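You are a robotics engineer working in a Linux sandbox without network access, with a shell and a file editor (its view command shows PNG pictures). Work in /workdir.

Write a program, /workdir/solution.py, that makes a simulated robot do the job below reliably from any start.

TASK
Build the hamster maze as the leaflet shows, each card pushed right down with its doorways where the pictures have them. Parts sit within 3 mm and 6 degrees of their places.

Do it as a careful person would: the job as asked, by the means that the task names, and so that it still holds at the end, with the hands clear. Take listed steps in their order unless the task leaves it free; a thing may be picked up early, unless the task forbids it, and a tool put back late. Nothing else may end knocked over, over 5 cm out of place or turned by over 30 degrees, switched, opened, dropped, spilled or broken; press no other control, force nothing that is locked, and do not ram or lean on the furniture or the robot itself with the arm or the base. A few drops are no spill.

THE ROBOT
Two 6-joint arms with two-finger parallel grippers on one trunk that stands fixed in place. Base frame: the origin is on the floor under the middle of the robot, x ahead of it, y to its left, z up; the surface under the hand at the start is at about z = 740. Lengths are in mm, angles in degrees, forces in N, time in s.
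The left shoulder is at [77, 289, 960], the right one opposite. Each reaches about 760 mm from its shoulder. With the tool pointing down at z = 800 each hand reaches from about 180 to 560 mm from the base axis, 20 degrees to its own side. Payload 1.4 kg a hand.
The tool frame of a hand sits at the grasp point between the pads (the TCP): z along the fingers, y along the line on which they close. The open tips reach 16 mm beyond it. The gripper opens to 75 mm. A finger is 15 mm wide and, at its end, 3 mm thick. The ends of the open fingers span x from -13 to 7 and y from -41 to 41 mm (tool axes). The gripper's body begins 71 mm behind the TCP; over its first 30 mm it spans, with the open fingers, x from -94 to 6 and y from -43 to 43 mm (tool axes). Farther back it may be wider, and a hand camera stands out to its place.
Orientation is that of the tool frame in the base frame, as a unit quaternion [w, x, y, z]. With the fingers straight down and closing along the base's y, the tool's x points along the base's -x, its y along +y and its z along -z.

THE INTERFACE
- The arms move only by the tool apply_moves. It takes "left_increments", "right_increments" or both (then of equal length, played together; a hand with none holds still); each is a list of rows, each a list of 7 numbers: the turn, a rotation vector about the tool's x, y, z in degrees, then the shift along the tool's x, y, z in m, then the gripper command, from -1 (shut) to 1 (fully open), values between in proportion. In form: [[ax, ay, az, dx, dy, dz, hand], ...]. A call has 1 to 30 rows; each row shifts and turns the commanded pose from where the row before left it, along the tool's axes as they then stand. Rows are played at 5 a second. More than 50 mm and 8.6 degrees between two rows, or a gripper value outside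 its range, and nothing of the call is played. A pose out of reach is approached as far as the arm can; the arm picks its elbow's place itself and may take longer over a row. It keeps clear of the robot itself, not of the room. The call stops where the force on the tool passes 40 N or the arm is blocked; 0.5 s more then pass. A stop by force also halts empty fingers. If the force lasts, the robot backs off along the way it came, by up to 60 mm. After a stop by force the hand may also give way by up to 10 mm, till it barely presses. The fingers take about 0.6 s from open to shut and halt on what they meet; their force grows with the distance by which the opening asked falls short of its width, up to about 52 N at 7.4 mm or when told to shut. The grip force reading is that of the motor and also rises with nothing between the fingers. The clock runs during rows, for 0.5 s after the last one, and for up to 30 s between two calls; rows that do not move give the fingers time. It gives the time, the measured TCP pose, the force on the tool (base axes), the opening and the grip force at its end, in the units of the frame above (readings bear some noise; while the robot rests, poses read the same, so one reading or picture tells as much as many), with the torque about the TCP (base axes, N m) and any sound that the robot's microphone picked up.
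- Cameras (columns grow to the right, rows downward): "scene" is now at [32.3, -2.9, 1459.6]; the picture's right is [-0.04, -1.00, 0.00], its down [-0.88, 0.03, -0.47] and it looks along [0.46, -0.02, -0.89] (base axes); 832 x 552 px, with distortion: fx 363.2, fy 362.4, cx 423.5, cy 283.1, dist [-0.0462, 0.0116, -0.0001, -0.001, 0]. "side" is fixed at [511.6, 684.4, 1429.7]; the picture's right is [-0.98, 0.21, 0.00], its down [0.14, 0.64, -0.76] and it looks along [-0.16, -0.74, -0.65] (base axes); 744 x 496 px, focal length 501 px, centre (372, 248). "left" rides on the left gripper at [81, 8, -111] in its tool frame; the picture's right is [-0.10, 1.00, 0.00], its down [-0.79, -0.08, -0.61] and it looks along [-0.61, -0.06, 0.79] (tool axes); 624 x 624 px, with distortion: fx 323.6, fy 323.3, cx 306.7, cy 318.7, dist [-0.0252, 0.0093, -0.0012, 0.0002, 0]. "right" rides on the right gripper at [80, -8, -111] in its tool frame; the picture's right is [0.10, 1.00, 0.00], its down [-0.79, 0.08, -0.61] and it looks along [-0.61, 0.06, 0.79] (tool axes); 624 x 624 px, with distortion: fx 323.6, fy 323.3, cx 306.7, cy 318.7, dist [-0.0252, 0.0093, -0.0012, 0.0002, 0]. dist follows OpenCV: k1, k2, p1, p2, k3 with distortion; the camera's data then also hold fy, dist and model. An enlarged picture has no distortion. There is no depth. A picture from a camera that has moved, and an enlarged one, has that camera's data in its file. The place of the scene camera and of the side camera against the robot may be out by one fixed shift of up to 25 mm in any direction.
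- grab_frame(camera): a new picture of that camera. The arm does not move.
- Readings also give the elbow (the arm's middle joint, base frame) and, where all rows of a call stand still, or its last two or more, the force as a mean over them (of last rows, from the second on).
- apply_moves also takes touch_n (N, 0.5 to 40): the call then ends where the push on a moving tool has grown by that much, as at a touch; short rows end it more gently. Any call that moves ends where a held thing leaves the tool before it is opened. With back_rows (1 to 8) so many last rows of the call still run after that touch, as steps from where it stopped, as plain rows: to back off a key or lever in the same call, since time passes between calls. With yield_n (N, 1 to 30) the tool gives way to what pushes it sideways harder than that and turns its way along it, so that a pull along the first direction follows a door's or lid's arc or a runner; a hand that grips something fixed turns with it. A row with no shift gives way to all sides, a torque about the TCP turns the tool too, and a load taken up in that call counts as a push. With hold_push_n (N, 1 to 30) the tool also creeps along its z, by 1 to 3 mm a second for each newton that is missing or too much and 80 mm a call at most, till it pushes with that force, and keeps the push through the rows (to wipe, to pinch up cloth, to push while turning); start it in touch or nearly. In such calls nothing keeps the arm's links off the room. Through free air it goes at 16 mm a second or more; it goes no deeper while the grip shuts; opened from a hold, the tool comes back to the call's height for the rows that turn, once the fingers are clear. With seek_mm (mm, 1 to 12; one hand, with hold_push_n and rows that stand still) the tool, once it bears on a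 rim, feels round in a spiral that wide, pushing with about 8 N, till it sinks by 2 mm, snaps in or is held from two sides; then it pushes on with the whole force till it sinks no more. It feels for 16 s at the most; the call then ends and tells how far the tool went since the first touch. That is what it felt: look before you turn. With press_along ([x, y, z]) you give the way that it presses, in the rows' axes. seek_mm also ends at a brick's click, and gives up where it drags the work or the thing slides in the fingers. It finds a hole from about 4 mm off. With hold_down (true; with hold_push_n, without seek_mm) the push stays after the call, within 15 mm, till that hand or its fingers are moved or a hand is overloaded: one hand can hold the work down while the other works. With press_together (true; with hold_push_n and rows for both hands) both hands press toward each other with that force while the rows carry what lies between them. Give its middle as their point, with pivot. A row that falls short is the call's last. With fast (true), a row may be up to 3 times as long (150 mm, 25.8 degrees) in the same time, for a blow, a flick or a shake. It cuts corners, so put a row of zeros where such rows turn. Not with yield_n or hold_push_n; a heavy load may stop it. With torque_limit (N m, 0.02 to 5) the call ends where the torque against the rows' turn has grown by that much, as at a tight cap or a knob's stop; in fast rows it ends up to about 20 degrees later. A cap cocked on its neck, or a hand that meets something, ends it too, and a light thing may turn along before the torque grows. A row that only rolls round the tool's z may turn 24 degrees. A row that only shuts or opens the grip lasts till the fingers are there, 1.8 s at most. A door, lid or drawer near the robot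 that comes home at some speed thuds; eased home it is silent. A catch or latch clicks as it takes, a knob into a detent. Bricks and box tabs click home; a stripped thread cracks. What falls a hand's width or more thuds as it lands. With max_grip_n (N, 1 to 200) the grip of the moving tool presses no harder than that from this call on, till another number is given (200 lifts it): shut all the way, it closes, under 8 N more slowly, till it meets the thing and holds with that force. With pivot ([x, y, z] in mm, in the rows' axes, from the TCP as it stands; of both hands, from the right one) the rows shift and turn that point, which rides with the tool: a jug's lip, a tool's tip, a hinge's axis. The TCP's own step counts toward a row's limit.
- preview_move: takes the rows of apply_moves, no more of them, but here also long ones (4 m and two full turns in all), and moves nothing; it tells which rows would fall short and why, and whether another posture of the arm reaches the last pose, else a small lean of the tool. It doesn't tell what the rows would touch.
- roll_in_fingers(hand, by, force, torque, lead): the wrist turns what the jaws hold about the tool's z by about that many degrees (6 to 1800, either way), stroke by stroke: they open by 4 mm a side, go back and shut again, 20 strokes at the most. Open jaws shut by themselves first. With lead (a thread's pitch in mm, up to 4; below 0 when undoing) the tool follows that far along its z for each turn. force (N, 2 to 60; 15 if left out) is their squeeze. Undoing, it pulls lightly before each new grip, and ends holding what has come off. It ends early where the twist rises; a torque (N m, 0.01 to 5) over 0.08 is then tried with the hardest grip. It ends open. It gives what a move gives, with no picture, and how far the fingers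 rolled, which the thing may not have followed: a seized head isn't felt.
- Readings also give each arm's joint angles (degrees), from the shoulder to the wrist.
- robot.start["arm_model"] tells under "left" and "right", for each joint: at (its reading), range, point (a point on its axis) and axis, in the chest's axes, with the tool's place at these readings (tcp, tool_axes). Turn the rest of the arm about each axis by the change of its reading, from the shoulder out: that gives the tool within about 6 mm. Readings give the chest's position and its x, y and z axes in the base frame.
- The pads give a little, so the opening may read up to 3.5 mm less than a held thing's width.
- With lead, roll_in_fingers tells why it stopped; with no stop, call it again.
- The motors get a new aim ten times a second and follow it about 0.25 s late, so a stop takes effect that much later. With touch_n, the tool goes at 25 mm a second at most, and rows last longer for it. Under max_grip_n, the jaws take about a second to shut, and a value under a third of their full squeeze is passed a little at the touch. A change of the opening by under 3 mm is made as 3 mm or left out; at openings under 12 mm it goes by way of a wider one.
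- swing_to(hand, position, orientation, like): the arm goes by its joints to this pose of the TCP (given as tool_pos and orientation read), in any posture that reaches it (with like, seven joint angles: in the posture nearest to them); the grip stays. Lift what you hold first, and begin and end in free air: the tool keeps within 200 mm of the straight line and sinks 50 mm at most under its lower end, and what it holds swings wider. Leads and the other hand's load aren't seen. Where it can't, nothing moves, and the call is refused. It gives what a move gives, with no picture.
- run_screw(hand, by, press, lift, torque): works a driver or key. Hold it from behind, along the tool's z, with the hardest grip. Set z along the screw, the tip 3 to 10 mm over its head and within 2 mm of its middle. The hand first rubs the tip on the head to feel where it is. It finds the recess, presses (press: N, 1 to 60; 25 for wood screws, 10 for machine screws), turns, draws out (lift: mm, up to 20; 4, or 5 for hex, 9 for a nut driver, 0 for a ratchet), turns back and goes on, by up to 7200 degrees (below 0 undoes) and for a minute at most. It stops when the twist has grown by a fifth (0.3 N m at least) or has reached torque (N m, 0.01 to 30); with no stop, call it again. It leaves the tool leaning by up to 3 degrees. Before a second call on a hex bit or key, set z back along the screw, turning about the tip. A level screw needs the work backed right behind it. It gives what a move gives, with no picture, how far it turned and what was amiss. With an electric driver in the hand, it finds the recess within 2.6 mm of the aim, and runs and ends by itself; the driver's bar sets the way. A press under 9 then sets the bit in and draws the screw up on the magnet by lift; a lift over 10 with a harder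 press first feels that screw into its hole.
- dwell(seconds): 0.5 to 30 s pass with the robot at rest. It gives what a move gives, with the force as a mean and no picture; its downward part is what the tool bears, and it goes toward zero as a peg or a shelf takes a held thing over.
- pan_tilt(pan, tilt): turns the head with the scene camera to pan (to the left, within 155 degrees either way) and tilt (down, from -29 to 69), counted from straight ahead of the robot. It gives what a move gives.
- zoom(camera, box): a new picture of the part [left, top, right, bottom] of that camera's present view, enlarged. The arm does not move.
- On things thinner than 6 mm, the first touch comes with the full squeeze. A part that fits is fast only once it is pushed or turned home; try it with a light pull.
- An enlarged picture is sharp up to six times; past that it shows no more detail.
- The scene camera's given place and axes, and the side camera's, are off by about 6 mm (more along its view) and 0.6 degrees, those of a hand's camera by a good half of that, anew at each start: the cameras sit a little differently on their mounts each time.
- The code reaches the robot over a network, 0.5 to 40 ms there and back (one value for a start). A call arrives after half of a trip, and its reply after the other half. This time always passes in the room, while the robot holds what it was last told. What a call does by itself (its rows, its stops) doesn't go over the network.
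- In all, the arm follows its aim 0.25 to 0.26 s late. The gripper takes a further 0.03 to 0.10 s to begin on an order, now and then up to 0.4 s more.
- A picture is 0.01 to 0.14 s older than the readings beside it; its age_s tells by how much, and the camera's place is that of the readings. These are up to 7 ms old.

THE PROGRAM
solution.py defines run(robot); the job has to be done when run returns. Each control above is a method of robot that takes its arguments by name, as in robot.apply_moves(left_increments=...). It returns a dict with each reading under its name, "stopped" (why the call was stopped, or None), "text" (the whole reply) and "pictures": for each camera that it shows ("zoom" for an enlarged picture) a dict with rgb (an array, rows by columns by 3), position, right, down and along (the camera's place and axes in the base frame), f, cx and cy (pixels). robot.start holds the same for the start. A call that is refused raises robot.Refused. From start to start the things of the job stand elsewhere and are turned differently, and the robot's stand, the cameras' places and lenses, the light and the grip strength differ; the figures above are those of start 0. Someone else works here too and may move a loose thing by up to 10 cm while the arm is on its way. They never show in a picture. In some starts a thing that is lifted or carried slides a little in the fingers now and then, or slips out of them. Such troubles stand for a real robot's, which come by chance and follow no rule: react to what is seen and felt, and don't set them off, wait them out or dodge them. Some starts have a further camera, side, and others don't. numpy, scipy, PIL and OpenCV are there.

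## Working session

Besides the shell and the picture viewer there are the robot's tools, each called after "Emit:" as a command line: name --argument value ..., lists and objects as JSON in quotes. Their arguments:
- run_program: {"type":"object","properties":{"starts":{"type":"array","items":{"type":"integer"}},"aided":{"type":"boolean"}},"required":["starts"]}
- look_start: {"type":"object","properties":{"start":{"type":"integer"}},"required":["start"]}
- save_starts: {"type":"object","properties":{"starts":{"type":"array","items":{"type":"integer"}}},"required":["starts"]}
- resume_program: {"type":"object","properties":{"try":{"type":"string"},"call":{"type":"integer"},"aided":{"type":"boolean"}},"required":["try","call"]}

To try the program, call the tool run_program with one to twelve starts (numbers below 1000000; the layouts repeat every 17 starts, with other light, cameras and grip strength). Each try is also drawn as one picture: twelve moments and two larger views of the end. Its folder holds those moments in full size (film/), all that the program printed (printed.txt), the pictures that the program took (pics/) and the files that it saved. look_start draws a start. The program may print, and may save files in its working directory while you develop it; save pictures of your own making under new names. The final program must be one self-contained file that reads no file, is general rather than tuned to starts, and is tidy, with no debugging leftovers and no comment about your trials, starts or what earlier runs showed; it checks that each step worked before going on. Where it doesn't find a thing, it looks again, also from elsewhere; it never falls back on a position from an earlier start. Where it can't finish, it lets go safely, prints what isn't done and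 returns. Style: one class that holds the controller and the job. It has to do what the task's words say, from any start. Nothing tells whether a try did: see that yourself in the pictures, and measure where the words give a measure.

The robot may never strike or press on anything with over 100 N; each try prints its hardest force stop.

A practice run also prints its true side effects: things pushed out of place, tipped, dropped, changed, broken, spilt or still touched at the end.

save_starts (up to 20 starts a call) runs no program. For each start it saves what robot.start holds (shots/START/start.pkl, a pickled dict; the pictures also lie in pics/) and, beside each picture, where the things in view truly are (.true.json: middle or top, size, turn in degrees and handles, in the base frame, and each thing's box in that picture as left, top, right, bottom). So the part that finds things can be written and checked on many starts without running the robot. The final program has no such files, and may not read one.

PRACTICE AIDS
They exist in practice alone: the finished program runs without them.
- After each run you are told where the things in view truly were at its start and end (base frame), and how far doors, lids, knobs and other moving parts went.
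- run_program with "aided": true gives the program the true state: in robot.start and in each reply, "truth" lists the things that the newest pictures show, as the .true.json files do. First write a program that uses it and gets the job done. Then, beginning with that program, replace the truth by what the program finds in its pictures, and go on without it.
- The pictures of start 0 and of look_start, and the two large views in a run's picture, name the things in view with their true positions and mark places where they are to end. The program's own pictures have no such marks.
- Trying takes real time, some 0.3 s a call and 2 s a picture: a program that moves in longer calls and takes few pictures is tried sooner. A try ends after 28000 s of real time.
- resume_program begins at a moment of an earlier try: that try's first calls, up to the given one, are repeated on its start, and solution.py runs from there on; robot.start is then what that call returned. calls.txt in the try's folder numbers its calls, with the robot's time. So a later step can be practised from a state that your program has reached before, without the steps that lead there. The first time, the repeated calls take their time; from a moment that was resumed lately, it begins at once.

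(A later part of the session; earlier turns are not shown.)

```bash
cd /workdir; cat src/a_geometry.py src/b_model.py
```

```text
"""Builds the hamster maze of the leaflet with a two-armed robot.

Lengths are in mm and angles in degrees; a pose is a 4 x 4 matrix. The kit's frame lies on the
board under the middle of the maze, x away from the robot, y to its left, z up. The joint readings
miss the true hand by some degrees, so every fine move is aimed by fitting the kit's edges in
the hand's own picture.
"""
import itertools
from types import SimpleNamespace as Bag

import cv2
import numpy as np
from scipy.spatial.transform import Rotation

# ---------------------------------------------------------------- poses


def turn(vector):
    """Rotation matrix of a rotation vector in degrees."""
    return cv2.Rodrigues(np.radians(np.asarray(vector, float)))[0]


def turn_vector(matrix):
    return np.degrees(Rotation.from_matrix(matrix[:3, :3]).as_rotvec())


def pose(position=(0, 0, 0), rotation=None):
    result = np.eye(4)
    result[:3, 3] = position
    if rotation is not None:
        result[:3, :3] = rotation
    return result


def shift(x=0.0, y=0.0, z=0.0):
    return pose((x, y, z))


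def spin(axis, angle):
    """Pose turned about the x, y or z axis (0, 1, 2)."""
    c, s = np.cos(np.radians(angle)), np.sin(np.radians(angle))
    i, j = (axis + 1) % 3, (axis + 2) % 3
    result = np.eye(4)
    result[i, i], result[i, j], result[j, i], result[j, j] = c, -s, s, c
    return result


def inv(frame):
    return pose(-frame[:3, 3] @ frame[:3, :3], frame[:3, :3].T)


def apply(frame, points):
    return np.asarray(points, float) @ frame[:3, :3].T + frame[:3, 3]


def nudge(step):
    """Pose of a six-vector: shift, then rotation vector."""
    return pose(step[:3], turn(step[3:]))


def gap(frame, other):
    """Six-vector that leads from one pose to the other, in the axes of the first."""
    between = inv(frame) @ other
    return np.r_[between[:3, 3], turn_vector(between)]


def blend(frame, other, share):
    return frame @ nudge(gap(frame, other) * share)


def size(vector):
    return float(np.linalg.norm(vector))


def unit(vector):
    return np.asarray(vector, float) / np.maximum(np.linalg.norm(vector, axis=-1, keepdims=True), 1e-9)


def heading(frame):
    return np.degrees(np.arctan2(frame[1, 0], frame[0, 0]))


# ---------------------------------------------------------------- the arms

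SIDES = {"left": 1, "right": -1}
DOWN = spin(1, 180)
JOINT_LOW = np.array([-148.0, -88, 2, -88, 2, -118])
JOINT_HIGH = np.array([173.0, 118, 175, 88, 178, 118])
UPPER_ARM, FOREARM, FOREARM_RISE, WRIST_DROP = 264.0, 245.0, 60.0, 74.0
WRIST = np.array([-44.0, 0, -166.3])


def links(hand, joints):
    """Poses of the six links, each with its origin on its joint, and of the tool."""
    side = SIDES[hand]
    frames = [shift(60, 300 * side, 960) @ spin(2, -side * joints[0])]
    frames.append(frames[-1] @ shift(20) @ spin(1, joints[1]))
    frames.append(frames[-1] @ shift(z=UPPER_ARM) @ spin(1, joints[2] - 90))
    frames.append(frames[-1] @ shift(FOREARM, 0, FOREARM_RISE) @ spin(1, joints[3] - 90))
    frames.append(frames[-1] @ shift(z=-WRIST_DROP) @ spin(0, side * (joints[4] - 90)))
    frames.append(frames[-1] @ spin(2, side * joints[5]))
    frames.append(frames[-1] @ pose(WRIST) @ DOWN)
    return frames


def forward(hand, joints):
    return links(hand, joints)[-1]


def inverse(hand, tool):
    """Joint angles for tool poses (any leading shape) and the reach that is left over, in mm."""
    side = SIDES[hand]
    axes = tool[..., :3, :3] @ DOWN[:3, :3]
    wrist = tool[..., :3, 3] - axes @ WRIST - [60, 300 * side, 960]
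    azimuth = np.arctan2(wrist[..., 1], wrist[..., 0])
    c, s = np.cos(azimuth)[..., None], np.sin(azimuth)[..., None]
    outward = c * axes[..., 0, :] + s * axes[..., 1, :]
    across = c * axes[..., 1, :] - s * axes[..., 0, :]
    pitch = np.arctan2(outward[..., 2], axes[..., 2, 2])
    sway = np.arcsin(np.clip(-across[..., 2], -1, 1))
    roll = np.arctan2(across[..., 0], across[..., 1])
    out = np.hypot(wrist[..., 0], wrist[..., 1]) - 20 + WRIST_DROP * np.sin(pitch)
    up = wrist[..., 2] + WRIST_DROP * np.cos(pitch)
    fore, span = np.hypot(FOREARM, FOREARM_RISE), np.hypot(out, up)
    bend = np.arccos(np.clip((span**2 - UPPER_ARM**2 - fore**2) / (2 * UPPER_ARM * fore), -1, 1))
    shoulder = np.arctan2(out, up) - np.arctan2(fore * np.sin(bend), UPPER_ARM + fore * np.cos(bend))
    elbow = bend + np.arctan2(FOREARM_RISE, FOREARM)
    angles = [-side * azimuth, shoulder, elbow, pitch + np.pi - shoulder - elbow,
              np.pi / 2 + side * sway, side * roll]
    return np.degrees(np.stack(angles, -1)), UPPER_ARM + fore - span


def spare_reach(elbow):
    """Reach that is left at an angle of the elbow, in mm."""
    fore, bend = np.hypot(FOREARM, FOREARM_RISE), np.radians(elbow) - np.arctan2(FOREARM_RISE, FOREARM)
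    return np.sign(bend) * (UPPER_ARM + fore - np.sqrt(UPPER_ARM**2 + fore**2 + 2 * UPPER_ARM * fore * np.cos(bend)))


def reading_pose(reply, hand):
    w, *vector = reply[hand + "_orientation"]
    return pose(reply[hand + "_tool_pos"], Rotation.from_quat([*vector, w]).as_matrix())

# ---------------------------------------------------------------- shapes
# A shape has boxes (middles, axes, halves), which hide and block, and edge samples (points, runs,
# radii), which are looked for in pictures. A sample with a radius lies on a cylinder's outline.


def shape(boxes=(), lines=(), spacing=4.0):
    """boxes: (corner, opposite corner[, pose]); lines: (start, end[, radius])."""
    middles, axes, halves, points, runs, radii = [], [], [], [], [], []
    for low, high, *frame in boxes:
        frame = frame[0] if frame else np.eye(4)
        middles.append(apply(frame, np.add(low, high) / 2))
        axes.append(frame[:3, :3])
        halves.append(np.abs(np.subtract(high, low)) / 2)
    for start, end, *radius in lines:
        run = np.subtract(end, start)
        count = max(1, round(size(run) / spacing))
        points.extend(start + np.outer((np.arange(count) + 0.5) / count, run))
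        runs.extend([unit(run)] * count)
        radii.extend((radius or [0]) * count)
    return Bag(middles=np.reshape(middles, (-1, 3)), axes=np.reshape(axes, (-1, 3, 3)),
               halves=np.reshape(halves, (-1, 3)), points=np.reshape(points, (-1, 3)),
               runs=np.reshape(runs, (-1, 3)), radii=np.array(radii, float))


def moved(frame, body):
    return Bag(middles=apply(frame, body.middles), axes=frame[:3, :3] @ body.axes, halves=body.halves,
               points=apply(frame, body.points), runs=body.runs @ frame[:3, :3].T, radii=body.radii)


def joined(bodies):
    bodies = [shape(), *bodies]
    return Bag(**{key: np.concatenate([vars(body)[key] for body in bodies]) for key in vars(bodies[0])})


def solid(body):
    """A shape without its edges."""
    return Bag(**{**vars(shape()), "middles": body.middles, "axes": body.axes, "halves": body.halves})


def chain(corners):
    return list(zip(corners, corners[1:]))


def rectangle(x0, x1, y0, y1, z):
    return chain([(x0, y0, z), (x1, y0, z), (x1, y1, z), (x0, y1, z), (x0, y0, z)])


def circle(x, y, radius, z, count=24):
    angles = np.linspace(0, 2 * np.pi, count + 1)
    return chain([(x + radius * np.cos(a), y + radius * np.sin(a), z) for a in angles])


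def block_lines(low, high):
    (x0, y0, z0), (x1, y1, z1) = low, high
    uprights = [((x, y, z0), (x, y, z1)) for x in (x0, x1) for y in (y0, y1)]
    return rectangle(x0, x1, y0, y1, z0) + rectangle(x0, x1, y0, y1, z1) + uprights


def blocks(boxes):
    return shape(boxes, [line for box in boxes for line in block_lines(*box)])


def post(x, y, radius, z0, z1):
    """An upright cylinder: boxes within it, and its outline."""
    a, b = radius * np.cos(np.radians(15)), radius * np.sin(np.radians(15))
    boxes = [((-a, -b, z0), (a, b, z1), shift(x, y) @ spin(2, angle)) for angle in range(0, 180, 30)]
    return shape(boxes, [((x, y, z0), (x, y, z1), side * radius) for side in (1, -1)], 3)


FLOOR, WALL_TOP, RACK_TOP, TABLE = 6.0, 62.0, 10.5, -17.0
SOCKET = (104.5, -30.0)
RING = (62.0, -93.0)


def maze_shape():
    boxes = [((-114, -127, 0), (114, 127, FLOOR))]
    lines = rectangle(-95.6, 95.6, -126.6, 126.6, WALL_TOP) + rectangle(-91.5, 91.5, -122.4, 122.4, WALL_TOP)
    lines += rectangle(-91, 91, -122, 122, FLOOR) + block_lines(*boxes[0])
    lines += circle(*RING, 19.15, 9.55) + circle(*RING, 16.65, 9.55)
    lines += circle(*SOCKET, 8.2, 33.5, 12) + circle(*SOCKET, 5.6, 33.5, 12)
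    rails = []
    for s in (1, -1):
        boxes += [((s * 91, -127, FLOOR), (s * 96, 127, WALL_TOP)), ((-96, s * 122, FLOOR), (96, s * 127, WALL_TOP))]
        lines += rectangle(-10, 10, s * 67, s * 119, 9.55) + rectangle(-6.7, 6.7, s * 70.3, s * 115.7, 9.55)
        for t in (1, -1):
            ribs = [((s * 91, y + t * 2.35, FLOOR), (s * 85, y + t * 6.45, 55)) for y in (-62, 0, 62)]
            ribs += [((x + t * 2.35, s * 122, FLOOR), (x + t * 6.45, s * 116, 55)) for x in (-31, 31)]
            lines += [line for rib in ribs for line in block_lines(*rib)[8:]]
            for y in (-62, 0, 62):
                lines += rectangle(s * 91, s * 85, y + t * 4.1, y + t * 6.45, 60)
            for x in (-31, 31):
                lines += rectangle(x + t * 4.1, x + t * 6.45, s * 122, s * 116, 60)
            boxes += [(low, (*high[:2], 60)) for low, high in ribs]
            boxes += [((t * 6.7, s * 67, FLOOR), (t * 10, s * 119, 9.55)),
                      ((-10, s * 93 + t * 22.7, FLOOR), (10, s * 93 + t * 26, 9.55)),
                      ((s * 96, t * 25 - s * 93, FLOOR), (s * 101, t * 30 - s * 93, 54))]
            rails.append(((s * 101, t * 19.5 - s * 93, FLOOR), (s * 105, t * 30 - s * 93, 54)))
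    return joined([shape(boxes, lines), blocks(rails), post(*SOCKET, 8.2, FLOOR, 33.5)])


def board_shape():
    boxes = []
    for s in (1, -1):
        boxes += [((s * 114.7, -24, 0), (s * 126.5, 24, 9.6)), ((-24, s * 127.7, 0), (24, s * 139.4, 9.6))]
        boxes += [((-100, y + s * 2.4, 0), (130, y + s * 7.4, 10.5)) for y in (190, 252)]
        boxes += [((-50, y + s * 2.4, 0), (120, y + s * 7.4, 10.5)) for y in (-180, -232, -284)]
        boxes += [((x + s * 2.4, -365, 0), (x + s * 7.4, -325, 10.5)) for x in (0, 75)]
    lines = rectangle(-150, 150, -390, 390, 0) + rectangle(-150, 150, -390, 390, TABLE)
    lines += rectangle(-145, -127, 250, 370, 0) + circle(100, 345, 10.4, 20.2, 12)
    return joined([shape([((-150, -390, TABLE), (150, 390, 0))], lines), blocks(boxes), post(100, 345, 10.4, 0, 20.2)])


def card_shape(half, height, doors=(), top_slits=(), low_slits=()):
    """A card with its origin in the middle of its lower edge, x along it and z up."""
    lower = [[(x - 18, 0)] + [(x - 18 * np.cos(a), 18 + 18 * np.sin(a)) for a in np.linspace(0, np.pi, 13)]
             + [(x + 18, 0)] for x in doors]
    lower += [[(x - 2.5, 0), (x - 2.5, 28.3), (x + 2.5, 28.3), (x + 2.5, 0)] for x in low_slits]
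    upper = [[(x + 4, height), (x + 2.5, height - 4), (x + 2.5, 27.5), (x - 2.5, 27.5), (x - 2.5, height - 4),
              (x - 4, height)] for x in sorted(top_slits, reverse=True)]
    corners = [(-half, 0), *sum(sorted(lower), []), (half, 0), (half, height), *sum(upper, []),
               (-half, height), (-half, 0)]
    lines = [line for y in (-2, 2) for line in chain([(x, y, z) for x, z in corners])]
    lines += [((x, -2, z), (x, 2, z)) for x in (-half, half) for z in (0, height)]
    return shape([((-half, -2, 0), (half, 2, height))], lines)


def hurdle_shape():
    half = [(5, 0), (6, 1.45), (6, 15.5), (4.1, 18)]
    profile = half + [(-y, z) for y, z in half[::-1]] + half[:1]
    lines = [line for x in (-22, 22) for line in chain([(x, y, z) for y, z in profile])]
    lines += [((-22, y, z), (22, y, z)) for y, z in profile[1:]]
    lines += [((x, y, 1.5), (x, y, 15.5)) for y in (-6.05, 6.05) for x in np.arange(-17.5, 18, 7)]
    boxes = [((-22, -y, low), (22, y, high)) for y, low, high in ((6, 1.45, 15.5), (5, 0, 16.8), (4.1, 0, 18))]
    return shape(boxes, lines, 2.5)


def cup_shape():
    lines = [line for radius, z in ((15.6, 22), (12.5, 21.7), (12, 3), (14.1, -0.1)) for line in circle(0, 0, radius, z, 36)]
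    wall = []
    for radius, low, high in ((14.95, 0.8, 8), (15.3, 8, 14.5), (15.6, 14.5, 22)):
        wall += [((12.8, -0.259 * radius, low), (0.966 * radius, 0.259 * radius, high), spin(2, a)) for a in range(0, 360, 30)]
        lines += [((0, 0, low), (0, 0, high), side * radius) for side in (1, -1)]
    return joined([shape(wall, lines, 3), solid(post(0, 0, 14.1, 0, 2.5))])


def flag_shape():
    pennant = shape([((4, -0.5, 92), (22, 0.5, 106)), ((22, -0.5, 97), (40, 0.5, 101))],
                    chain([(4, 0, 112), (40, 0, 99), (4, 0, 86)]), 3)
    return joined([post(0, 0, 4, 0, 115), pennant, shape(lines=circle(0, 0, 4, 0.3, 8))])


def leaflet_shape():
    """The leaflet on its easel as a stair of boxes, with its origin in the middle of its foot."""
    stair = [((152 * share + 1, -210, 0), (195, 210, 265 * (share + 0.05))) for share in np.arange(0, 1, 0.05)]
    return shape(stair + [((-10, -212, 0), (2, 212, 8))], chain([(0, -210, 1), (0, 210, 1), (152, 210, 265), (152, -210, 265), (0, -210, 1)]), 8)


# A finger's outline from its tip upward: z, x of its back, thickness. Its front lies at x = 7.
FINGER = np.array([(16, -5, 2.5), (8, -12, 4), (0, -19, 5.5), (-10, -29, 8.5), (-20, -39, 12), (-28, -48, 15.5),
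                   (-35, -57, 19), (-45, -77, 24), (-51, -94, 27), (-68, -94, 27)])
PALM = [((-94, -45, -87), (7, 45, -62)), ((-88, -32, -205), (-10, 32, -87))]
PLATFORM = ((-100, -425, 800), (162, 425, 872))
CAMERA_MOUNT = [((-14, -10, -128), (72, 10, -118)), ((70, -22, -138), (102, 22, -104))]


def hand_shape(width):
    boxes = [((back, s * width / 2, z0), (7, s * (width / 2 + thick), z1))
             for s in (1, -1) for (z0, _, _), (z1, back, thick) in zip(FINGER, FINGER[1:])]
    return shape(boxes + PALM)


def finger_outline(width):
    """The edges of the fingers that the hand's camera sees against the background."""
    front = [(5.9, 1.7, 15), (5.9, 3.35, 8), (6, 4.65, 0), (7.3, 5, -8), (7.55, 6.3, -16), (7.8, 10.3, -26),
             (7.8, 14.4, -36), (7.8, 18.6, -46)]
    back = [(-4, 0, 15), (-10.3, 0, 8), (-17.7, 0, 0), (-27.9, 0.65, -12), (-38.6, 1.35, -24), (-48, 1.75, -36)]
    tip = [(7, 0.3, 11.1), (7, 0.9, 11.1), (7, 1.5, 11.1)]
    return shape(lines=[line for s in (1, -1) for edge in (front, back, tip)
                        for line in chain([(x, s * (width / 2 + y), z) for x, y, z in edge])], spacing=2)


def finger_points(width):
    """Points along the edges of the fingers, in the tool's frame."""
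    lines = []
    for s in (1, -1):
        rings = [[(x, s * (width / 2 + depth), z) for x, depth in ((7, 0), (7, thick), (back, thick), (back, 0), (7, 0))]
                 for z, back, thick in FINGER]
        lines += [line for rail in list(zip(*rings))[:4] for line in chain(rail)]
        lines += chain(rings[0]) + [(ring[1], ring[2]) for ring in rings[1:-1:2]]
    return shape(lines=lines, spacing=6).points


def palm_points():
    """Points on the rest of the hand."""
    lines = [line for box in PALM + CAMERA_MOUNT for line in block_lines(*box)]
    lines += [((-94, y, -62), (7, y, -62)) for y in (-22, 0, 22)] + [((7, 0, -62), (7, 0, -118)), ((0, 0, -118), (102, 0, -104))]
    return shape(lines=lines, spacing=14).points


def arm_shape(hand, joints):
    frames = links(hand, joints)
    return shape([((-50, -50, -40), (50, 50, 310), frames[1]), ((-40, -45, -10), (290, 45, 105), frames[2]),
                  ((-45, -45, -110), (75, 45, 40), frames[3])] + [(*box, frames[6]) for box in CAMERA_MOUNT])


def distances(points, body):
    """Distance of each point from the nearest box of a shape."""
    over = np.abs(np.einsum("...ni,nij->...nj", points[..., None, :] - body.middles, body.axes)) - body.halves
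    return np.linalg.norm(np.maximum(over, 0), axis=-1).min(-1)


def corners_of(body):
    signs = np.array(list(itertools.product((-1, 1), repeat=3)))
    return body.middles[:, None] + np.einsum("nij,nkj->nki", body.axes, signs * body.halves[:, None])


RELIEF_LOW, RELIEF_SIZE = np.array([-620, -800]), (1100, 1650)


def relief_of(body):
    """Height map of a shape over the table, a cell to the mm; keyed by how far it has been widened."""
    heights = np.full(RELIEF_SIZE, TABLE, np.float32)
    for corners in sorted(corners_of(body), key=lambda box: box[:, 2].max()):
        outline = cv2.convexHull(np.round((corners[:, :2] - RELIEF_LOW)[:, ::-1] * 16).astype(np.int32))
        cv2.fillConvexPoly(heights, outline, max(TABLE, corners[:, 2].max()), shift=4)
    return {0: heights}


def headroom(relief, points, wide):
    """How far points lie above all that stands, with that made so many mm wider (or narrower)."""
    if wide not in relief:
        disc = cv2.getStructuringElement(cv2.MORPH_ELLIPSE, (2 * abs(wide) + 1,) * 2)
        relief[wide] = (cv2.dilate if wide > 0 else cv2.erode)(relief[0], disc)
    row, column = (np.clip(points[..., k] - RELIEF_LOW[k] + 0.5, 0, RELIEF_SIZE[k] - 1).astype(np.intp) for k in (0, 1))
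    return points[..., 2] - relief[wide][row, column]


def carried(frames, points):
    """Points as each of many poses carries them."""
    return points @ np.swapaxes(frames[..., :3, :3], -1, -2) + frames[..., None, :3, 3]


def hidden(eye, points, body, grow=-0.15):
    """Which points a shape hides from the eye."""
    result = np.zeros(len(points), bool)
    if not len(points):
        return result
    rays, ahead = (points - eye).T, unit(points.mean(0) - eye)
    cone = np.arccos(np.clip(unit(rays.T) @ ahead, -1, 1)).max()
    share = (np.linalg.norm(body.halves, axis=1) + 2 * abs(grow)) / np.linalg.norm(body.middles - eye, axis=1)
    near = (share > 1) | (np.arccos(np.clip(unit(body.middles - eye) @ ahead, -1, 1)) < cone + np.arcsin(share.clip(0, 1)))
    with np.errstate(divide="ignore", invalid="ignore"):
        for middle, axes, half in zip(body.middles[near], body.axes[near], body.halves[near] + grow):
            origin, slope = ((eye - middle) @ axes)[:, None], 1 / (axes.T @ rays)
            first, second = (-half[:, None] - origin) * slope, (half[:, None] - origin) * slope
            enter, leave = np.minimum(first, second).max(0), np.maximum(first, second).min(0)
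            result |= (enter < leave) & (enter < 1) & (leave > 0)
    return result
```

```bash
cd /workdir; cat src/d_arm.py
```

```text
# ---------------------------------------------------------------- what the readings miss
# An arm's errors: its mount (6), joint offsets (6), sag (6), play (6) and a local rest at the tool (6).

FRICTION = np.array([0.4, 1.5, 1.2, 1.6, 1.15, 0.75])
SCATTER = np.array([0.05, 0.3, 0.22, 0.15, 0.15, 0.12])
PLAY = np.array([0.2, 0.05, 0.02, 0.08, 0.17, 0.07])
SAG = np.array([0, 0.05, 0.02, 0.5, 0.3, 0])
BLOCKED = 9.0
ROUGHLY = np.array([2.5, 2, 5, 2, 2, 2])
POISED, PARKED = np.array([-8.0, -12, 112, 68, 90, -8]), np.array([0.0, -10, 80, 45, 90, 0])
LOCAL_DOUBT = np.array([0.6, 0.6, 0.6, 0.17, 0.17, 0.17])
ERROR_DOUBT = np.r_[[9] * 3, [1.2] * 3, [2.5] * 6, SAG * 0.6, PLAY * 0.5, LOCAL_DOUBT]


def new_arm(hand):
    return Bag(hand=hand, base=np.eye(4), errors=np.r_[np.zeros(12), SAG, np.zeros(12)],
               covariance=np.diag(ERROR_DOUBT**2), friction=np.array([-FRICTION, FRICTION]), slack=np.zeros(6),
               joints=None, aim=None, width=75.0, grip=1.0, mount=None, seen_at=np.zeros(6), held=None, hold=None)


def weight_torques(hand, joints):
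    """Torque of the arm's own weight on each joint, in N m."""
    angles = np.radians(np.moveaxis(joints, -1, 0))
    fore, pitch = angles[1] + angles[2], angles[1] + angles[2] + angles[3]
    wrist = (1.05 + 0.52 * np.sin(angles[4])) * np.sin(pitch)
    elbow = 4.95 * np.sin(fore) - 1.44 * np.cos(fore) + wrist
    sway = -0.52 * np.cos(angles[4]) * np.cos(pitch)
    return np.stack([0 * fore, 8.5 * np.sin(angles[1]) + elbow, elbow, wrist, sway, 0 * fore], -1)


def joint_errors(arm, joints, errors):
    return errors[6:12] + errors[12:18] * weight_torques(arm.hand, joints) + errors[18:24] * arm.slack


def arm_mount(arm, errors):
    shoulder = shift(60, 300 * SIDES[arm.hand], 960)
    return arm.base @ shoulder @ nudge(errors[:6]) @ inv(shoulder)


def tool_at(arm, joints=None, errors=None):
    """True pose of the tool in the kit's frame, by default as the arm stands."""
    joints, errors = arm.joints if joints is None else joints, arm.errors if errors is None else errors
    return arm_mount(arm, errors) @ forward(arm.hand, joints + joint_errors(arm, joints, errors)) @ nudge(errors[24:])


def joints_for(arm, tools):
    """Joint readings that bring the tool to true poses, and the leeway there (mm; a degree counts as 2)."""
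    true, reach = inverse(arm.hand, inv(arm_mount(arm, arm.errors)) @ tools @ inv(nudge(arm.errors[24:])))
    joints = true - joint_errors(arm, true - joint_errors(arm, true, arm.errors), arm.errors)
    limits = np.minimum(np.minimum(joints, true) - JOINT_LOW, JOINT_HIGH - np.maximum(joints, true)).min(-1)
    return joints, np.minimum(np.minimum(reach, spare_reach(joints[..., 2])), 2 * limits)


def slopes_of(function, values):
    """How a pose changes, in its own axes, with each of the values that it is made from."""
    here = function(values)
    return np.transpose([gap(here, function(values + 0.01 * axis)) / 0.01 for axis in np.eye(len(values))])


def foresee(arm):
    """Let the local rest fade with the way gone since the last look; gives slopes and doubt of the tool's pose."""
    kept = 0.9 * np.exp(-size(arm.joints - arm.seen_at) / 15)
    fade = np.r_[np.ones(24), [kept] * 6]
    arm.errors, arm.seen_at = arm.errors * fade, arm.joints
    arm.covariance = arm.covariance * np.outer(fade, fade) + np.diag((1 - fade**2) * ERROR_DOUBT**2)
    slopes = slopes_of(lambda errors: tool_at(arm, errors=errors), arm.errors)
    return slopes @ arm.covariance @ slopes.T


def learn(arm, tool, doubt):
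    """Kalman step of an arm's errors toward a tool pose that a picture has shown."""
    errors = arm.errors
    for _ in range(2):
        slopes = slopes_of(lambda values: tool_at(arm, errors=values), errors)
        miss = gap(tool_at(arm, errors=errors), tool) + slopes @ (errors - arm.errors)
        gain = arm.covariance @ slopes.T @ np.linalg.inv(slopes @ arm.covariance @ slopes.T + np.diag(doubt**2))
        errors = arm.errors + gain @ miss
    arm.errors, arm.covariance = errors, arm.covariance - gain @ slopes @ arm.covariance
```

```bash
cd /workdir; cat src/e_parts.py src/f_class.py
```

```text
# ---------------------------------------------------------------- the parts, in the leaflet's order
# A part has its pose, its goal, the turns that leave it looking the same (twins), its feet, the height over
# its goal at which it meets its seat (rim), and the miss along its x and y that the seat takes (slack).
# A loose part also has the ways in which it can rest, and those in which it may be set down on the way (stands).

FINGERTIP = np.array([1.0, 0, 16])
MOVE_COST = 6.0
PATIENCE = 14
SIGHT_LINE = np.linspace((4, 0, 0), (81, 0, -111), 40)
STOPS = [(0, 0, FLOOR), (-42, 10, FLOOR), (30, 25, FLOOR), (-70, 330, 0), (0, 335, 0), (-110, -200, 0), (-110, -300, 0)]


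def grasp_at(frame, lean, reach, width, cost):
    """A grasp: the tool's pose in the part's frame, closing along a frame's y with the tips so far past its origin."""
    return Bag(tool=frame @ spin(1, lean) @ DOWN @ shift(z=reach) @ pose(-FINGERTIP), width=width, cost=cost)


def top_grasps(height, places, depths):
    return [grasp_at(spin(2, yaw) @ shift(x, 0, height - depth), lean, 0, 4, abs(x) / 30 + (max(depths) - depth) / 6)
            for yaw in (0, 180) for x in places for depth in depths for lean in range(-50, 56, 5)]


def ring_grasps(frame, reaches, width, cost):
    """Whole rings of 36 grasps round a frame's y."""
    return [grasp_at(frame, lean, reach, width, cost + (max(reaches) - reach) / 4)
            for reach in reaches for lean in range(0, 360, 10)]


def new_part(name, body, start, goal, half, rim, slack, grasps, **more):
    feet = np.array([(x * half[0], y * half[1], 0) for x in (-1, 1) for y in (-1, 1)])
    if start is not None:
        palms = carried(np.array([grasp.tool for grasp in grasps]), palm_points())
        grasps = [grasp for grasp, palm in zip(grasps, palms) if distances(palm, body).min() > 5]
    usual = dict(twins=np.eye(4)[None], skews=[(0, 0, 0)], squeeze=200, skin=body.points[::2], entry=np.zeros(3),
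                 middle=corners_of(body).mean((0, 1)), core=body.points[::7], seating=[1, 0.4, 3, 0.6, 1.5, 0.2])
    return Bag(name=name, shape=body, pose=start, goal=goal, feet=feet, rim=rim, slack=np.array(slack), grasps=grasps,
               rise=max(45, rim + 20), home=start, loose=start is None, known=start is not None, done=False,
               patience=PATIENCE,
               **{**usual, **more})


def loose_part(name, body, goal, half, slack, grasps, middle, rests, stands, twin_step, **more):
    return new_part(name, body, None, goal, half, 3.55, slack, grasps, middle=np.array(middle, float),
                    rests=[rest @ inv(pose(middle)) for rest in rests], stands=stands,
                    twins=np.array([spin(2, angle) for angle in range(0, 360, twin_step)]), **more)


def cup():
    def rings(profile, count):
        return np.array([start for radius, z in profile for start, _ in circle(0, 0, radius, z, count)])
    grasps = [grasp for z in (11, 15) for grasp in ring_grasps(shift(z=z), (0, 4, 8), 30.5, 0)]
    rests = [np.eye(4), spin(0, 180)] + [spin(2, yaw) @ spin(0, roll) for roll in (88, 45, 135) for yaw in range(0, 360, 15)]
    return loose_part("purple cup", cup_shape(), shift(*RING, FLOOR), (0, 0), (2.5, 2.5), grasps, (0, 0, 11), rests, rests[:26], 15,
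                      skin=rings([(13.6, 0), (14.8, 1.5), (15, 8), (15.25, 14.5), (15.5, 21), (14.2, 22)], 16),
                      core=rings(itertools.product((6, 12), (4, 11, 19)), 8), paint=cup_purple, rarely_upturned=0.12, span=190, squeeze=9,
                      skews=list(itertools.product((0, -6, 6, -12, 12), (0, -12, 12), (0,))))


def hurdle(name, y):
    grasps = [grasp for x in (0, -8, 8, -16, 16) for grasp in ring_grasps(shift(x, 0, 9), (-2, 1, 4), 12, x * x / 120)]
    grasps += ring_grasps(shift(z=9) @ spin(2, 90), (-2, 1, 4), 44, 0.5)
    grasps += [grasp for x in (0, -16, 16) for roll in (90, -90)
               for grasp in ring_grasps(shift(x, 0, 9) @ spin(0, roll), (0, 3), 18, 0.5 + x * x / 120)]
    rests = [spin(2, yaw) @ spin(1, pitch) @ spin(0, roll)
             for pitch, rolls in ((0, (0, 45, 90, 135, 180)), (22, (0, 90, -90, 180)), (45, (0, 90, -90, 180)), (90, (0,)))
             for roll in rolls for yaw in range(0, 180 if pitch == roll % 180 == 0 else 360, 12)]
    stands = [spin(2, yaw) @ spin(0, roll) for roll in (0, 90, -90, 180) for yaw in range(0, 180, 15)]
    lengths = np.linspace(-22, 22, 9)
    skin = [(x, s * y, z) for x in lengths for s in (1, -1) for y, z in ((5, 0), (6, 1.5), (6, 8.5), (6, 15.5), (4, 18))]
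    core = itertools.product(lengths * 0.86, (-3.5, 3.5), (3, 9, 15))
    return loose_part(name, hurdle_shape(), shift(0, y, FLOOR) @ spin(2, 90), (22, 5), (0.8, 1.7), grasps, (0, 0, 9), rests, stands,
                      180, skin=np.array(skin), core=np.array(list(core)), paint=hurdle_paint, rarely_upturned=0, span=95, squeeze=20,
                      skews=list(itertools.product(range(-18, 19, 6), range(-24, 25, 8), (0, -4, 4))))


def flag(start, goal):
    body, hands = flag_shape(), [hand_shape(8), hand_shape(28)]
    pennant = body.points[body.points[:, 0] > 7]
    sweep = np.vstack([pennant - [0, 0, rise] for rise in (0, 15, 30, 45)])
    grasps = [grasp_at(spin(2, yaw) @ shift(z=z), lean, 1, 8, abs(z - 75) / 40)
              for yaw in range(0, 360, 10) for z in (62, 70, 78, 86) for lean in range(-65, 41, 5)]
    grasps = [grasp for grasp in grasps if distances(apply(inv(grasp.tool), pennant), hands[0]).min() > 0.7
              and distances(apply(inv(grasp.tool), sweep), hands[1]).min() > 3]
    return new_part("flag", body, start, goal, (0, 0), 27.5, (1.5, 1.5), grasps, seating=[2, 2, 3, 2, 2, 5])


def kit_parts():
    across, parts = spin(2, -90), [cup(), hurdle("right hurdle", -93), hurdle("left hurdle", 93)]
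    for name, y, x, doors in (("blue", 190, -31, (-93, 31, 93)), ("yellow", 252, 31, (-93, -31, 93))):
        parts.append(new_part(name + " card", card_shape(121, 56, doors, top_slits=(-62, 0, 62)), shift(15, y),
                              shift(x, 0, FLOOR) @ across, (121, 2), 56, (1, 2), top_grasps(56, range(-60, 61, 15), (16, 22))))
    for name, y, seat, doors in (("pink", -232, 62, (-62, 62)), ("white", -284, 0, (0, 62)), ("orange", -180, -62, (-62,))):
        parts.append(new_part(name + " card", card_shape(90, 56, doors, low_slits=(-31, 31)), shift(35, y),
                              shift(0, seat, FLOOR), (90, 2), 56, (1, 2), top_grasps(56, range(-56, 57, 7), (12, 16, 20))))
    for name, x, side in (("green", 75, -1), ("red", 0, 1)):
        parts.append(new_part(name + " gate", card_shape(24, 76), shift(x, -345) @ across,
                              shift(side * 98.5, -side * 93, FLOOR) @ across, (24, 2), 56, (1.5, 2),
                              top_grasps(76, range(-12, 13, 6), (12, 16)), entry=np.array([2.0 * side, 0, 0]),
                              skews=[(0, 0, 0), (-5, 0, 0), (5, 0, 0)]))
    return parts + [flag(shift(100, 345) @ across, shift(*SOCKET, FLOOR) @ across)]


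def hand_points(width):
    return np.vstack([finger_points(width), palm_points()])


def skewed(skew):
    """A tool's turn about its x and z at the fingertips, and its shift along x."""
    return pose(FINGERTIP) @ spin(0, skew[0]) @ spin(2, skew[1]) @ shift(skew[2]) @ pose(-FINGERTIP)


def least_gape(skew):
    """By how much the fingers must open beyond a part's width to get round it."""
    return 5 + abs(skew[0]) / 5.5 + abs(skew[1]) / 3.3


def grasp_costs(arm, relief, frames, grasps, gape, rise, skew=(0, 0, 0)):
    """Cost of each grasp on a part at each pose, with the fingers so much wider and room to rise; inf if it fails."""
    tools = np.asarray(frames)[..., None, :, :] @ (np.array([grasp.tool for grasp in grasps]) @ skewed(skew))
    widths = np.broadcast_to([grasp.width for grasp in grasps], tools.shape[:-2])
    costs = np.full(widths.shape, np.inf)
    live = (tools[..., 2, 2] < -0.3) & (np.abs(tools[..., 2, 1]) < 0.36)
    leeway = np.minimum(joints_for(arm, tools[live])[1], joints_for(arm, shift(z=rise) @ tools[live])[1])
    costs[live] = np.where(leeway > 7, 40 / np.maximum(leeway, 7) + 5 * (1 + tools[live][:, 2, 2]), np.inf)
    live = np.isfinite(costs)
    costs[live] += 2.5 * (headroom(relief, carried(tools[live], SIGHT_LINE), 1).min(-1) < 0)
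    costs[live] += 6 * np.maximum(0, 0.5 - tools[live][:, 2, :3] @ unit(SIGHT_LINE[-1]))
    for width in np.unique(widths):
        places, skin = np.argwhere(np.isfinite(costs) & (widths == width)), hand_points(width + gape)
        for k in range(0, len(places), 2000):
            chosen = places[k:k + 2000]
            points = carried(tools[tuple(chosen.T)], skin)
            for wide, high, cost in ((8, 2.5, 0.5), (5, 2, 1.2), (3, 1.5, 3), (2, 1.2, 5), (1, 1, 8), (0, 0.5, 12), (-1, 0, np.inf)):
                close = headroom(relief, points, wide).min(-1) < high
                chosen, points = chosen[close], points[close]
                costs[tuple(chosen.T)] += cost
    return costs + abs(skew[0]) * (0.1 + widths / 90) + abs(skew[1]) / 5 + abs(skew[2]) / 3


def standing(part, rotation, spot):
    """Pose of a part that is turned so and stands on a spot."""
    return pose(spot - apply(rotation, part.middle) * [1, 1, 0] - [0, 0, apply(rotation, part.skin)[:, 2].min()]) @ rotation


def least(values):
    return np.unravel_index(values.argmin(), values.shape)


def seat_costs(arm, part, relief, grasps):
    return 1.3 * grasp_costs(arm, relief, part.goal @ part.twins, grasps, 2, part.rise - 8)


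def stopovers(arms, part, relief):
    """Poses in which a loose part can be set down, the cost from each to its goal, and that of each arm's grasps."""
    stops = np.array([standing(part, rotation, spot) for spot in STOPS for rotation in part.stands])
    stops = stops[headroom(relief, carried(stops, part.skin), 14).min(1) > -0.5]
    there = np.array([grasp_costs(arm, relief, stops[:, None] @ part.twins, part.grasps, 9, 25).min(1) for arm in arms])
    rings = there.reshape(*there.shape[:2], -1, 36)
    tipped = np.min([np.roll(rings, k, -1) + k * k for k in range(-2, 3)], 0).reshape(there.shape)
    onward = direct = np.array([seat_costs(arm, part, relief, part.grasps).min(0) for arm in arms])
    for _ in range(4):
        costs = (there + [grasp.cost for grasp in part.grasps] + onward[:, None]).min((0, 2)) + MOVE_COST
        onward = np.minimum(direct, (tipped + costs[:, None]).min(1))
    return stops, costs, onward


def best_pick(arms, part, relief):
    """The arm and grasp that begin the cheapest chain of moves to a part's goal."""
    picks = np.array([[grasp_costs(arm, relief, part.pose @ part.twins, part.grasps, least_gape(skew), 25, skew)
                       for skew in part.skews] for arm in arms])
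    first = picks.min((1, 2)) + [grasp.cost for grasp in part.grasps]
    onward = np.array([seat_costs(arm, part, relief, part.grasps).min(0) for arm in arms])
    if part.loose and (first + onward).min() > first.min() + MOVE_COST + 2:
        onward = stopovers(arms, part, relief)[2]
    a, g = least(first + onward)
    skew, twin = least(picks[a, ..., g])
    return Bag(cost=first[a, g] + onward[a, g], arm=arms[a], grasp=part.grasps[g], twin=part.twins[twin], skew=part.skews[skew])


def best_place(arms, arm, relief, seat):
    """Where to put the part in a hand, as it is held: at its goal, or else at a stop, tipped a little if need be."""
    part, grasp = arm.held, Bag(tool=inv(arm.hold), width=arm.width + 1)
    costs = seat_costs(arm, part, relief, [grasp])[:, 0] + (0 if seat else np.inf)
    places = [Bag(cost=costs.min(), pose=part.goal @ part.twins[costs.argmin()], rest=None)]
    if part.loose and costs.min() > MOVE_COST + 4:
        stops, onward, _ = stopovers(arms, part, relief)
        frames, middle = stops[:, None] @ part.twins, pose(apply(arm.hold, part.middle))
        for angle in range(-20, 21, 10):
            tipped = grasp.tool @ middle @ spin(1, angle) @ inv(middle)
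            costs = grasp_costs(arm, relief, frames, [Bag(tool=tipped, width=grasp.width)], 9, 25)[..., 0] + onward[:, None]
            rest = frames[least(costs)]
            frame = rest @ tipped @ arm.hold
            lift = apply(rest, part.skin)[:, 2].min() - apply(frame, part.skin)[:, 2].min()
            places.append(Bag(cost=costs.min() + angle**2 / 100, pose=shift(z=lift) @ frame, rest=rest))
    return min(places, key=lambda place: place.cost)


def widest_gape(relief, tool, width, least_one):
    """The widest opening beyond a width at which the fingers keep clear of all, up to 22 mm."""
    def room(gape, wide):
        return headroom(relief, apply(tool, hand_points(width + gape)), wide).min()

    return max([least_one] + [gape for gape in (6, 9, 12, 16, 22) if room(gape, 3) >= min(0.5, room(0, 0))])

# ---------------------------------------------------------------- the job


class MazeBuilder:
    """Moves the arms, looks through the cameras and builds the maze part by part."""

    class Setback(Exception):
        """A step that did not work."""

    def __init__(self, robot):
        self.robot = robot
        self.arms = [new_arm(hand) for hand in SIDES]
        self.parts = kit_parts()
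        self.maze, self.board, self.room = maze_shape(), board_shape(), shape()
        self.head_error, self.ruled_out = np.eye(4), []
        for arm in self.arms:
            arm.joints = arm.aim = inverse(arm.hand, reading_pose(robot.start, arm.hand))[0]
            arm.width = robot.start[arm.hand + "_gripper_width"]

    # ------------------------------------------------------------ moving

    def note(self, arm, reply, path=()):
        """Take in the readings after a path; the joints trail their motors by the gears' play."""
        motors = inverse(arm.hand, reading_pose(reply, arm.hand))[0]
        for joints in [*(motors + step - path[-1] for step in path), motors]:
            arm.joints = np.clip(arm.joints, joints - PLAY, joints + PLAY)
        arm.slack, arm.width = (arm.joints - motors) / PLAY, reply[arm.hand + "_gripper_width"]

    def send(self, arm, aims, **options):
        """Play joint aims as rows; tells whether all of them were played."""
        rows, last = [], forward(arm.hand, arm.aim)
        for aim in aims:
            aim = np.clip(aim, np.maximum(JOINT_LOW + 1, [-180, -180, 29, -180, -180, -180]), JOINT_HIGH - 1)
            whole = gap(last, forward(arm.hand, aim))
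            count = int(max(size(whole[:3]) / 42, size(whole[3:]) / 7.5)) + 1
            for joints in np.linspace(arm.aim, aim, count + 1)[1:]:
                step, last = gap(last, forward(arm.hand, joints)), forward(arm.hand, joints)
                rows.append([*step[3:], *step[:3] / 1000, arm.grip])
            arm.aim = aim
        for k in range(0, len(rows), 30):
            reply = self.robot.apply_moves(**{arm.hand + "_increments": np.array(rows[k:k + 30]).tolist()}, **options)
            if reply["stopped"] or "as far as the arm can" in reply["text"]:
                self.log("SHORT", arm.hand, reply["stopped"], [l for l in reply["text"].split("\n") if " as far" in l])  #D
                return self.catch_up(arm, reply), False
        return reply, True

    def catch_up(self, arm, reply):
        """After a call that ended early, set the arm's aim to where it stands."""
        arm.aim = inverse(arm.hand, reading_pose(reply, arm.hand))[0]
        try:
            return self.robot.swing_to(hand=arm.hand, position=reply[arm.hand + "_tool_pos"],
                                       orientation=reply[arm.hand + "_orientation"])
        except self.robot.Refused:
            return reply

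    def play(self, arm, path, free=True, insist=0.0):
        """Follow a path of joint angles, with each aim leading by its joint's friction.

        In free air the friction is learnt anew; insist is how much more of its lead a joint that lags may keep.
        """
        start = last = arm.joints
        lag = np.clip(arm.aim - start, arm.friction[0] - insist, arm.friction[1] + insist)
        low, high, aims = np.minimum(arm.friction[0], lag), np.maximum(arm.friction[1], lag), []
        for joints in path:
            lag, last = np.clip(lag + 8 * (joints - last), low, high), joints
            aims.append(joints + lag)
        reply, whole = self.send(arm, aims)
        self.note(arm, reply, path)
        self.trace(arm, path, start, free, reply)  #D
        if arm.held and arm.width < arm.held_width - 2:
            raise self.Setback("the " + arm.held.name + " has slipped out of the fingers")
        whole = whole and not (free and tool_at(arm)[2, 3] > tool_at(arm, path[-1])[2, 3] + BLOCKED)
        if free and whole:
            run = path[-1] - [start, *path][-min(3, len(path)) - 1]
            for row, sign in enumerate((-1, 1)):
                went = (sign * run > 0.3) & (sign * (arm.joints - start) > 0.25)
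                found = sign * np.clip(sign * (arm.aim - arm.joints), 0.2 * FRICTION, 2.5 * FRICTION)
                arm.friction[row] += 0.6 * went * (found - arm.friction[row])
        return whole

    def set_grip(self, arm, width, **options):
        arm.grip = float(np.clip(width / 37.5 - 1, -1, 1))
        self.note(arm, self.send(arm, [arm.aim] * 3, **options)[0])

    def stroke(self, arm, target, step=5.0, **options):
        """Go straight up or down to a tool pose, along the upright line through it."""
        above = tool_at(arm)[2, 3] - target[2, 3]
        heights = np.linspace(above, 0, int(abs(above) / step) + 2)[1:]
        return self.play(arm, joints_for(arm, np.array([shift(z=z) @ target for z in heights]))[0], **options)

    def descend(self, arm, target, allowed, step=5.0):
        """Come over a tool pose as exactly as is allowed, and go down to it through free air."""
        over = shift(z=tool_at(arm)[2, 3] - target[2, 3]) @ target
        if joints_for(arm, over)[1] > 5:
            self.settle(arm, over, pose(FINGERTIP), allowed)
        if not self.stroke(arm, target, step):
            raise self.Setback("the " + arm.hand + " hand has met something on its way down")

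    def things(self, without=None):
        """All that stands on and about the board, other than the maze."""
        return joined([self.room] + [moved(part.pose, part.shape) for part in self.parts
                                     if part.pose is not None and part is not without])

    def scenery(self, without=None):
        return solid(joined([self.maze, self.board, self.things(without)]))

    def hand_skin(self, arm):
        """Points on a hand and on what it holds, in the tool's frame."""
        return np.vstack([hand_points(arm.width)] + ([apply(arm.hold, arm.held.skin)] if arm.held else []))

    def lifted(self, arm, joints, rise):
        """Joint angles that hold the tool higher, drawn toward the shoulder as far as the reach demands."""
        tool = tool_at(arm, joints)
        inward = unit((arm_mount(arm, arm.errors) @ [60, 300 * SIDES[arm.hand], 0, 1] - tool[:, 3])[:2])
        options, leeway = joints_for(arm, np.array([shift(*inward * k, rise) @ tool for k in range(0, 121, 10)]))
        return options[np.argmax(leeway > 8)] if rise and leeway.max() > 8 else joints - [0, rise / 7, 0, 0, 0, 0]

    def route(self, arm, goal):
        """A path to joint angles that keeps the hand and its load over everything, or the best there is."""
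        relief = relief_of(self.scenery())
        skin = self.hand_skin(arm)
        routes = []
        for first, second in sorted(itertools.product((0, 30, 70, 120), repeat=2), key=sum):
            stops = [arm.joints, self.lifted(arm, arm.joints, first), self.lifted(arm, goal, second), goal]
            path = [joints for a, b in chain(stops) if size(b - a) > 0.01
                    for joints in np.linspace(a, b, int(size((b - a) * [8, 8, 7, 5, 5, 4]) / 10) + 2)[1:]]
            points = carried(np.array([tool_at(arm, joints) for joints in [arm.joints, *path, goal]]), skin)
            away = np.minimum(*(np.linalg.norm(points - end, axis=-1) for end in (points[0], points[-1])))
            room = np.select([away < 25, away < 50], [headroom(relief, points, wide) for wide in (0, 5)],
                             headroom(relief, points, 12))
            shortfall = max(0, (np.minimum(14, away / 4) - room)[away > 8].max(initial=0))
            routes.append((shortfall, len(routes), path or [goal]))
            if not shortfall:
                break
        shortfall, _, path = min(routes)
        self.log("route", len(routes), round(shortfall, 1), len(path))  #D
        if shortfall > 10:
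            raise self.Setback("there is no free way for the " + arm.hand + " hand")
        return path

    def travel(self, arm, goal):
        for _ in range(3):
            path = self.route(arm, goal)
            if self.play(arm, path[1:-3:2] + path[-3:]):
                return
        raise self.Setback("the " + arm.hand + " arm is blocked")

    def other(self, arm):
        return self.arms[arm is self.arms[0]]

    def park(self, arm):
        if size(arm.joints - PARKED) > 6:
            self.travel(arm, PARKED)

    def approach(self, arm, target, rise):
        """Go to a safe height over a tool pose, with the other arm out of the way."""
        self.park(self.other(arm))
        room = headroom(relief_of(self.scenery()), apply(target, self.hand_skin(arm)), 15).min()
        self.travel(arm, self.lifted(arm, joints_for(arm, target)[0], np.clip(15 - room, rise, 95)))

    def settle(self, arm, target, point, allowed, rounds=5):
        """Bring a point of the tool to where a tool pose has it, by the few joints that pay their scatter.

        allowed is the miss that counts as one: shifts and turns in the axes of the point's frame.
        """
        for _ in range(rounds):
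            slopes = slopes_of(lambda joints: tool_at(arm, joints) @ point, arm.joints) / allowed[:, None]
            miss = gap(tool_at(arm) @ point, target @ point) / allowed
            choices = []
            for used in map(np.array, itertools.product((False, True), repeat=6)):
                step = used * np.linalg.solve((slopes * used).T @ (slopes * used) + 0.01 * np.eye(6), (slopes * used).T @ miss)
                choices.append((size(miss - slopes @ step)**2 + 0.7 * size(slopes * SCATTER * used)**2, tuple(step)))
            cost, step = min(choices)
            if cost > size(miss)**2 - 0.5 or not self.play(arm, [arm.joints + step], insist=4):
                return
```

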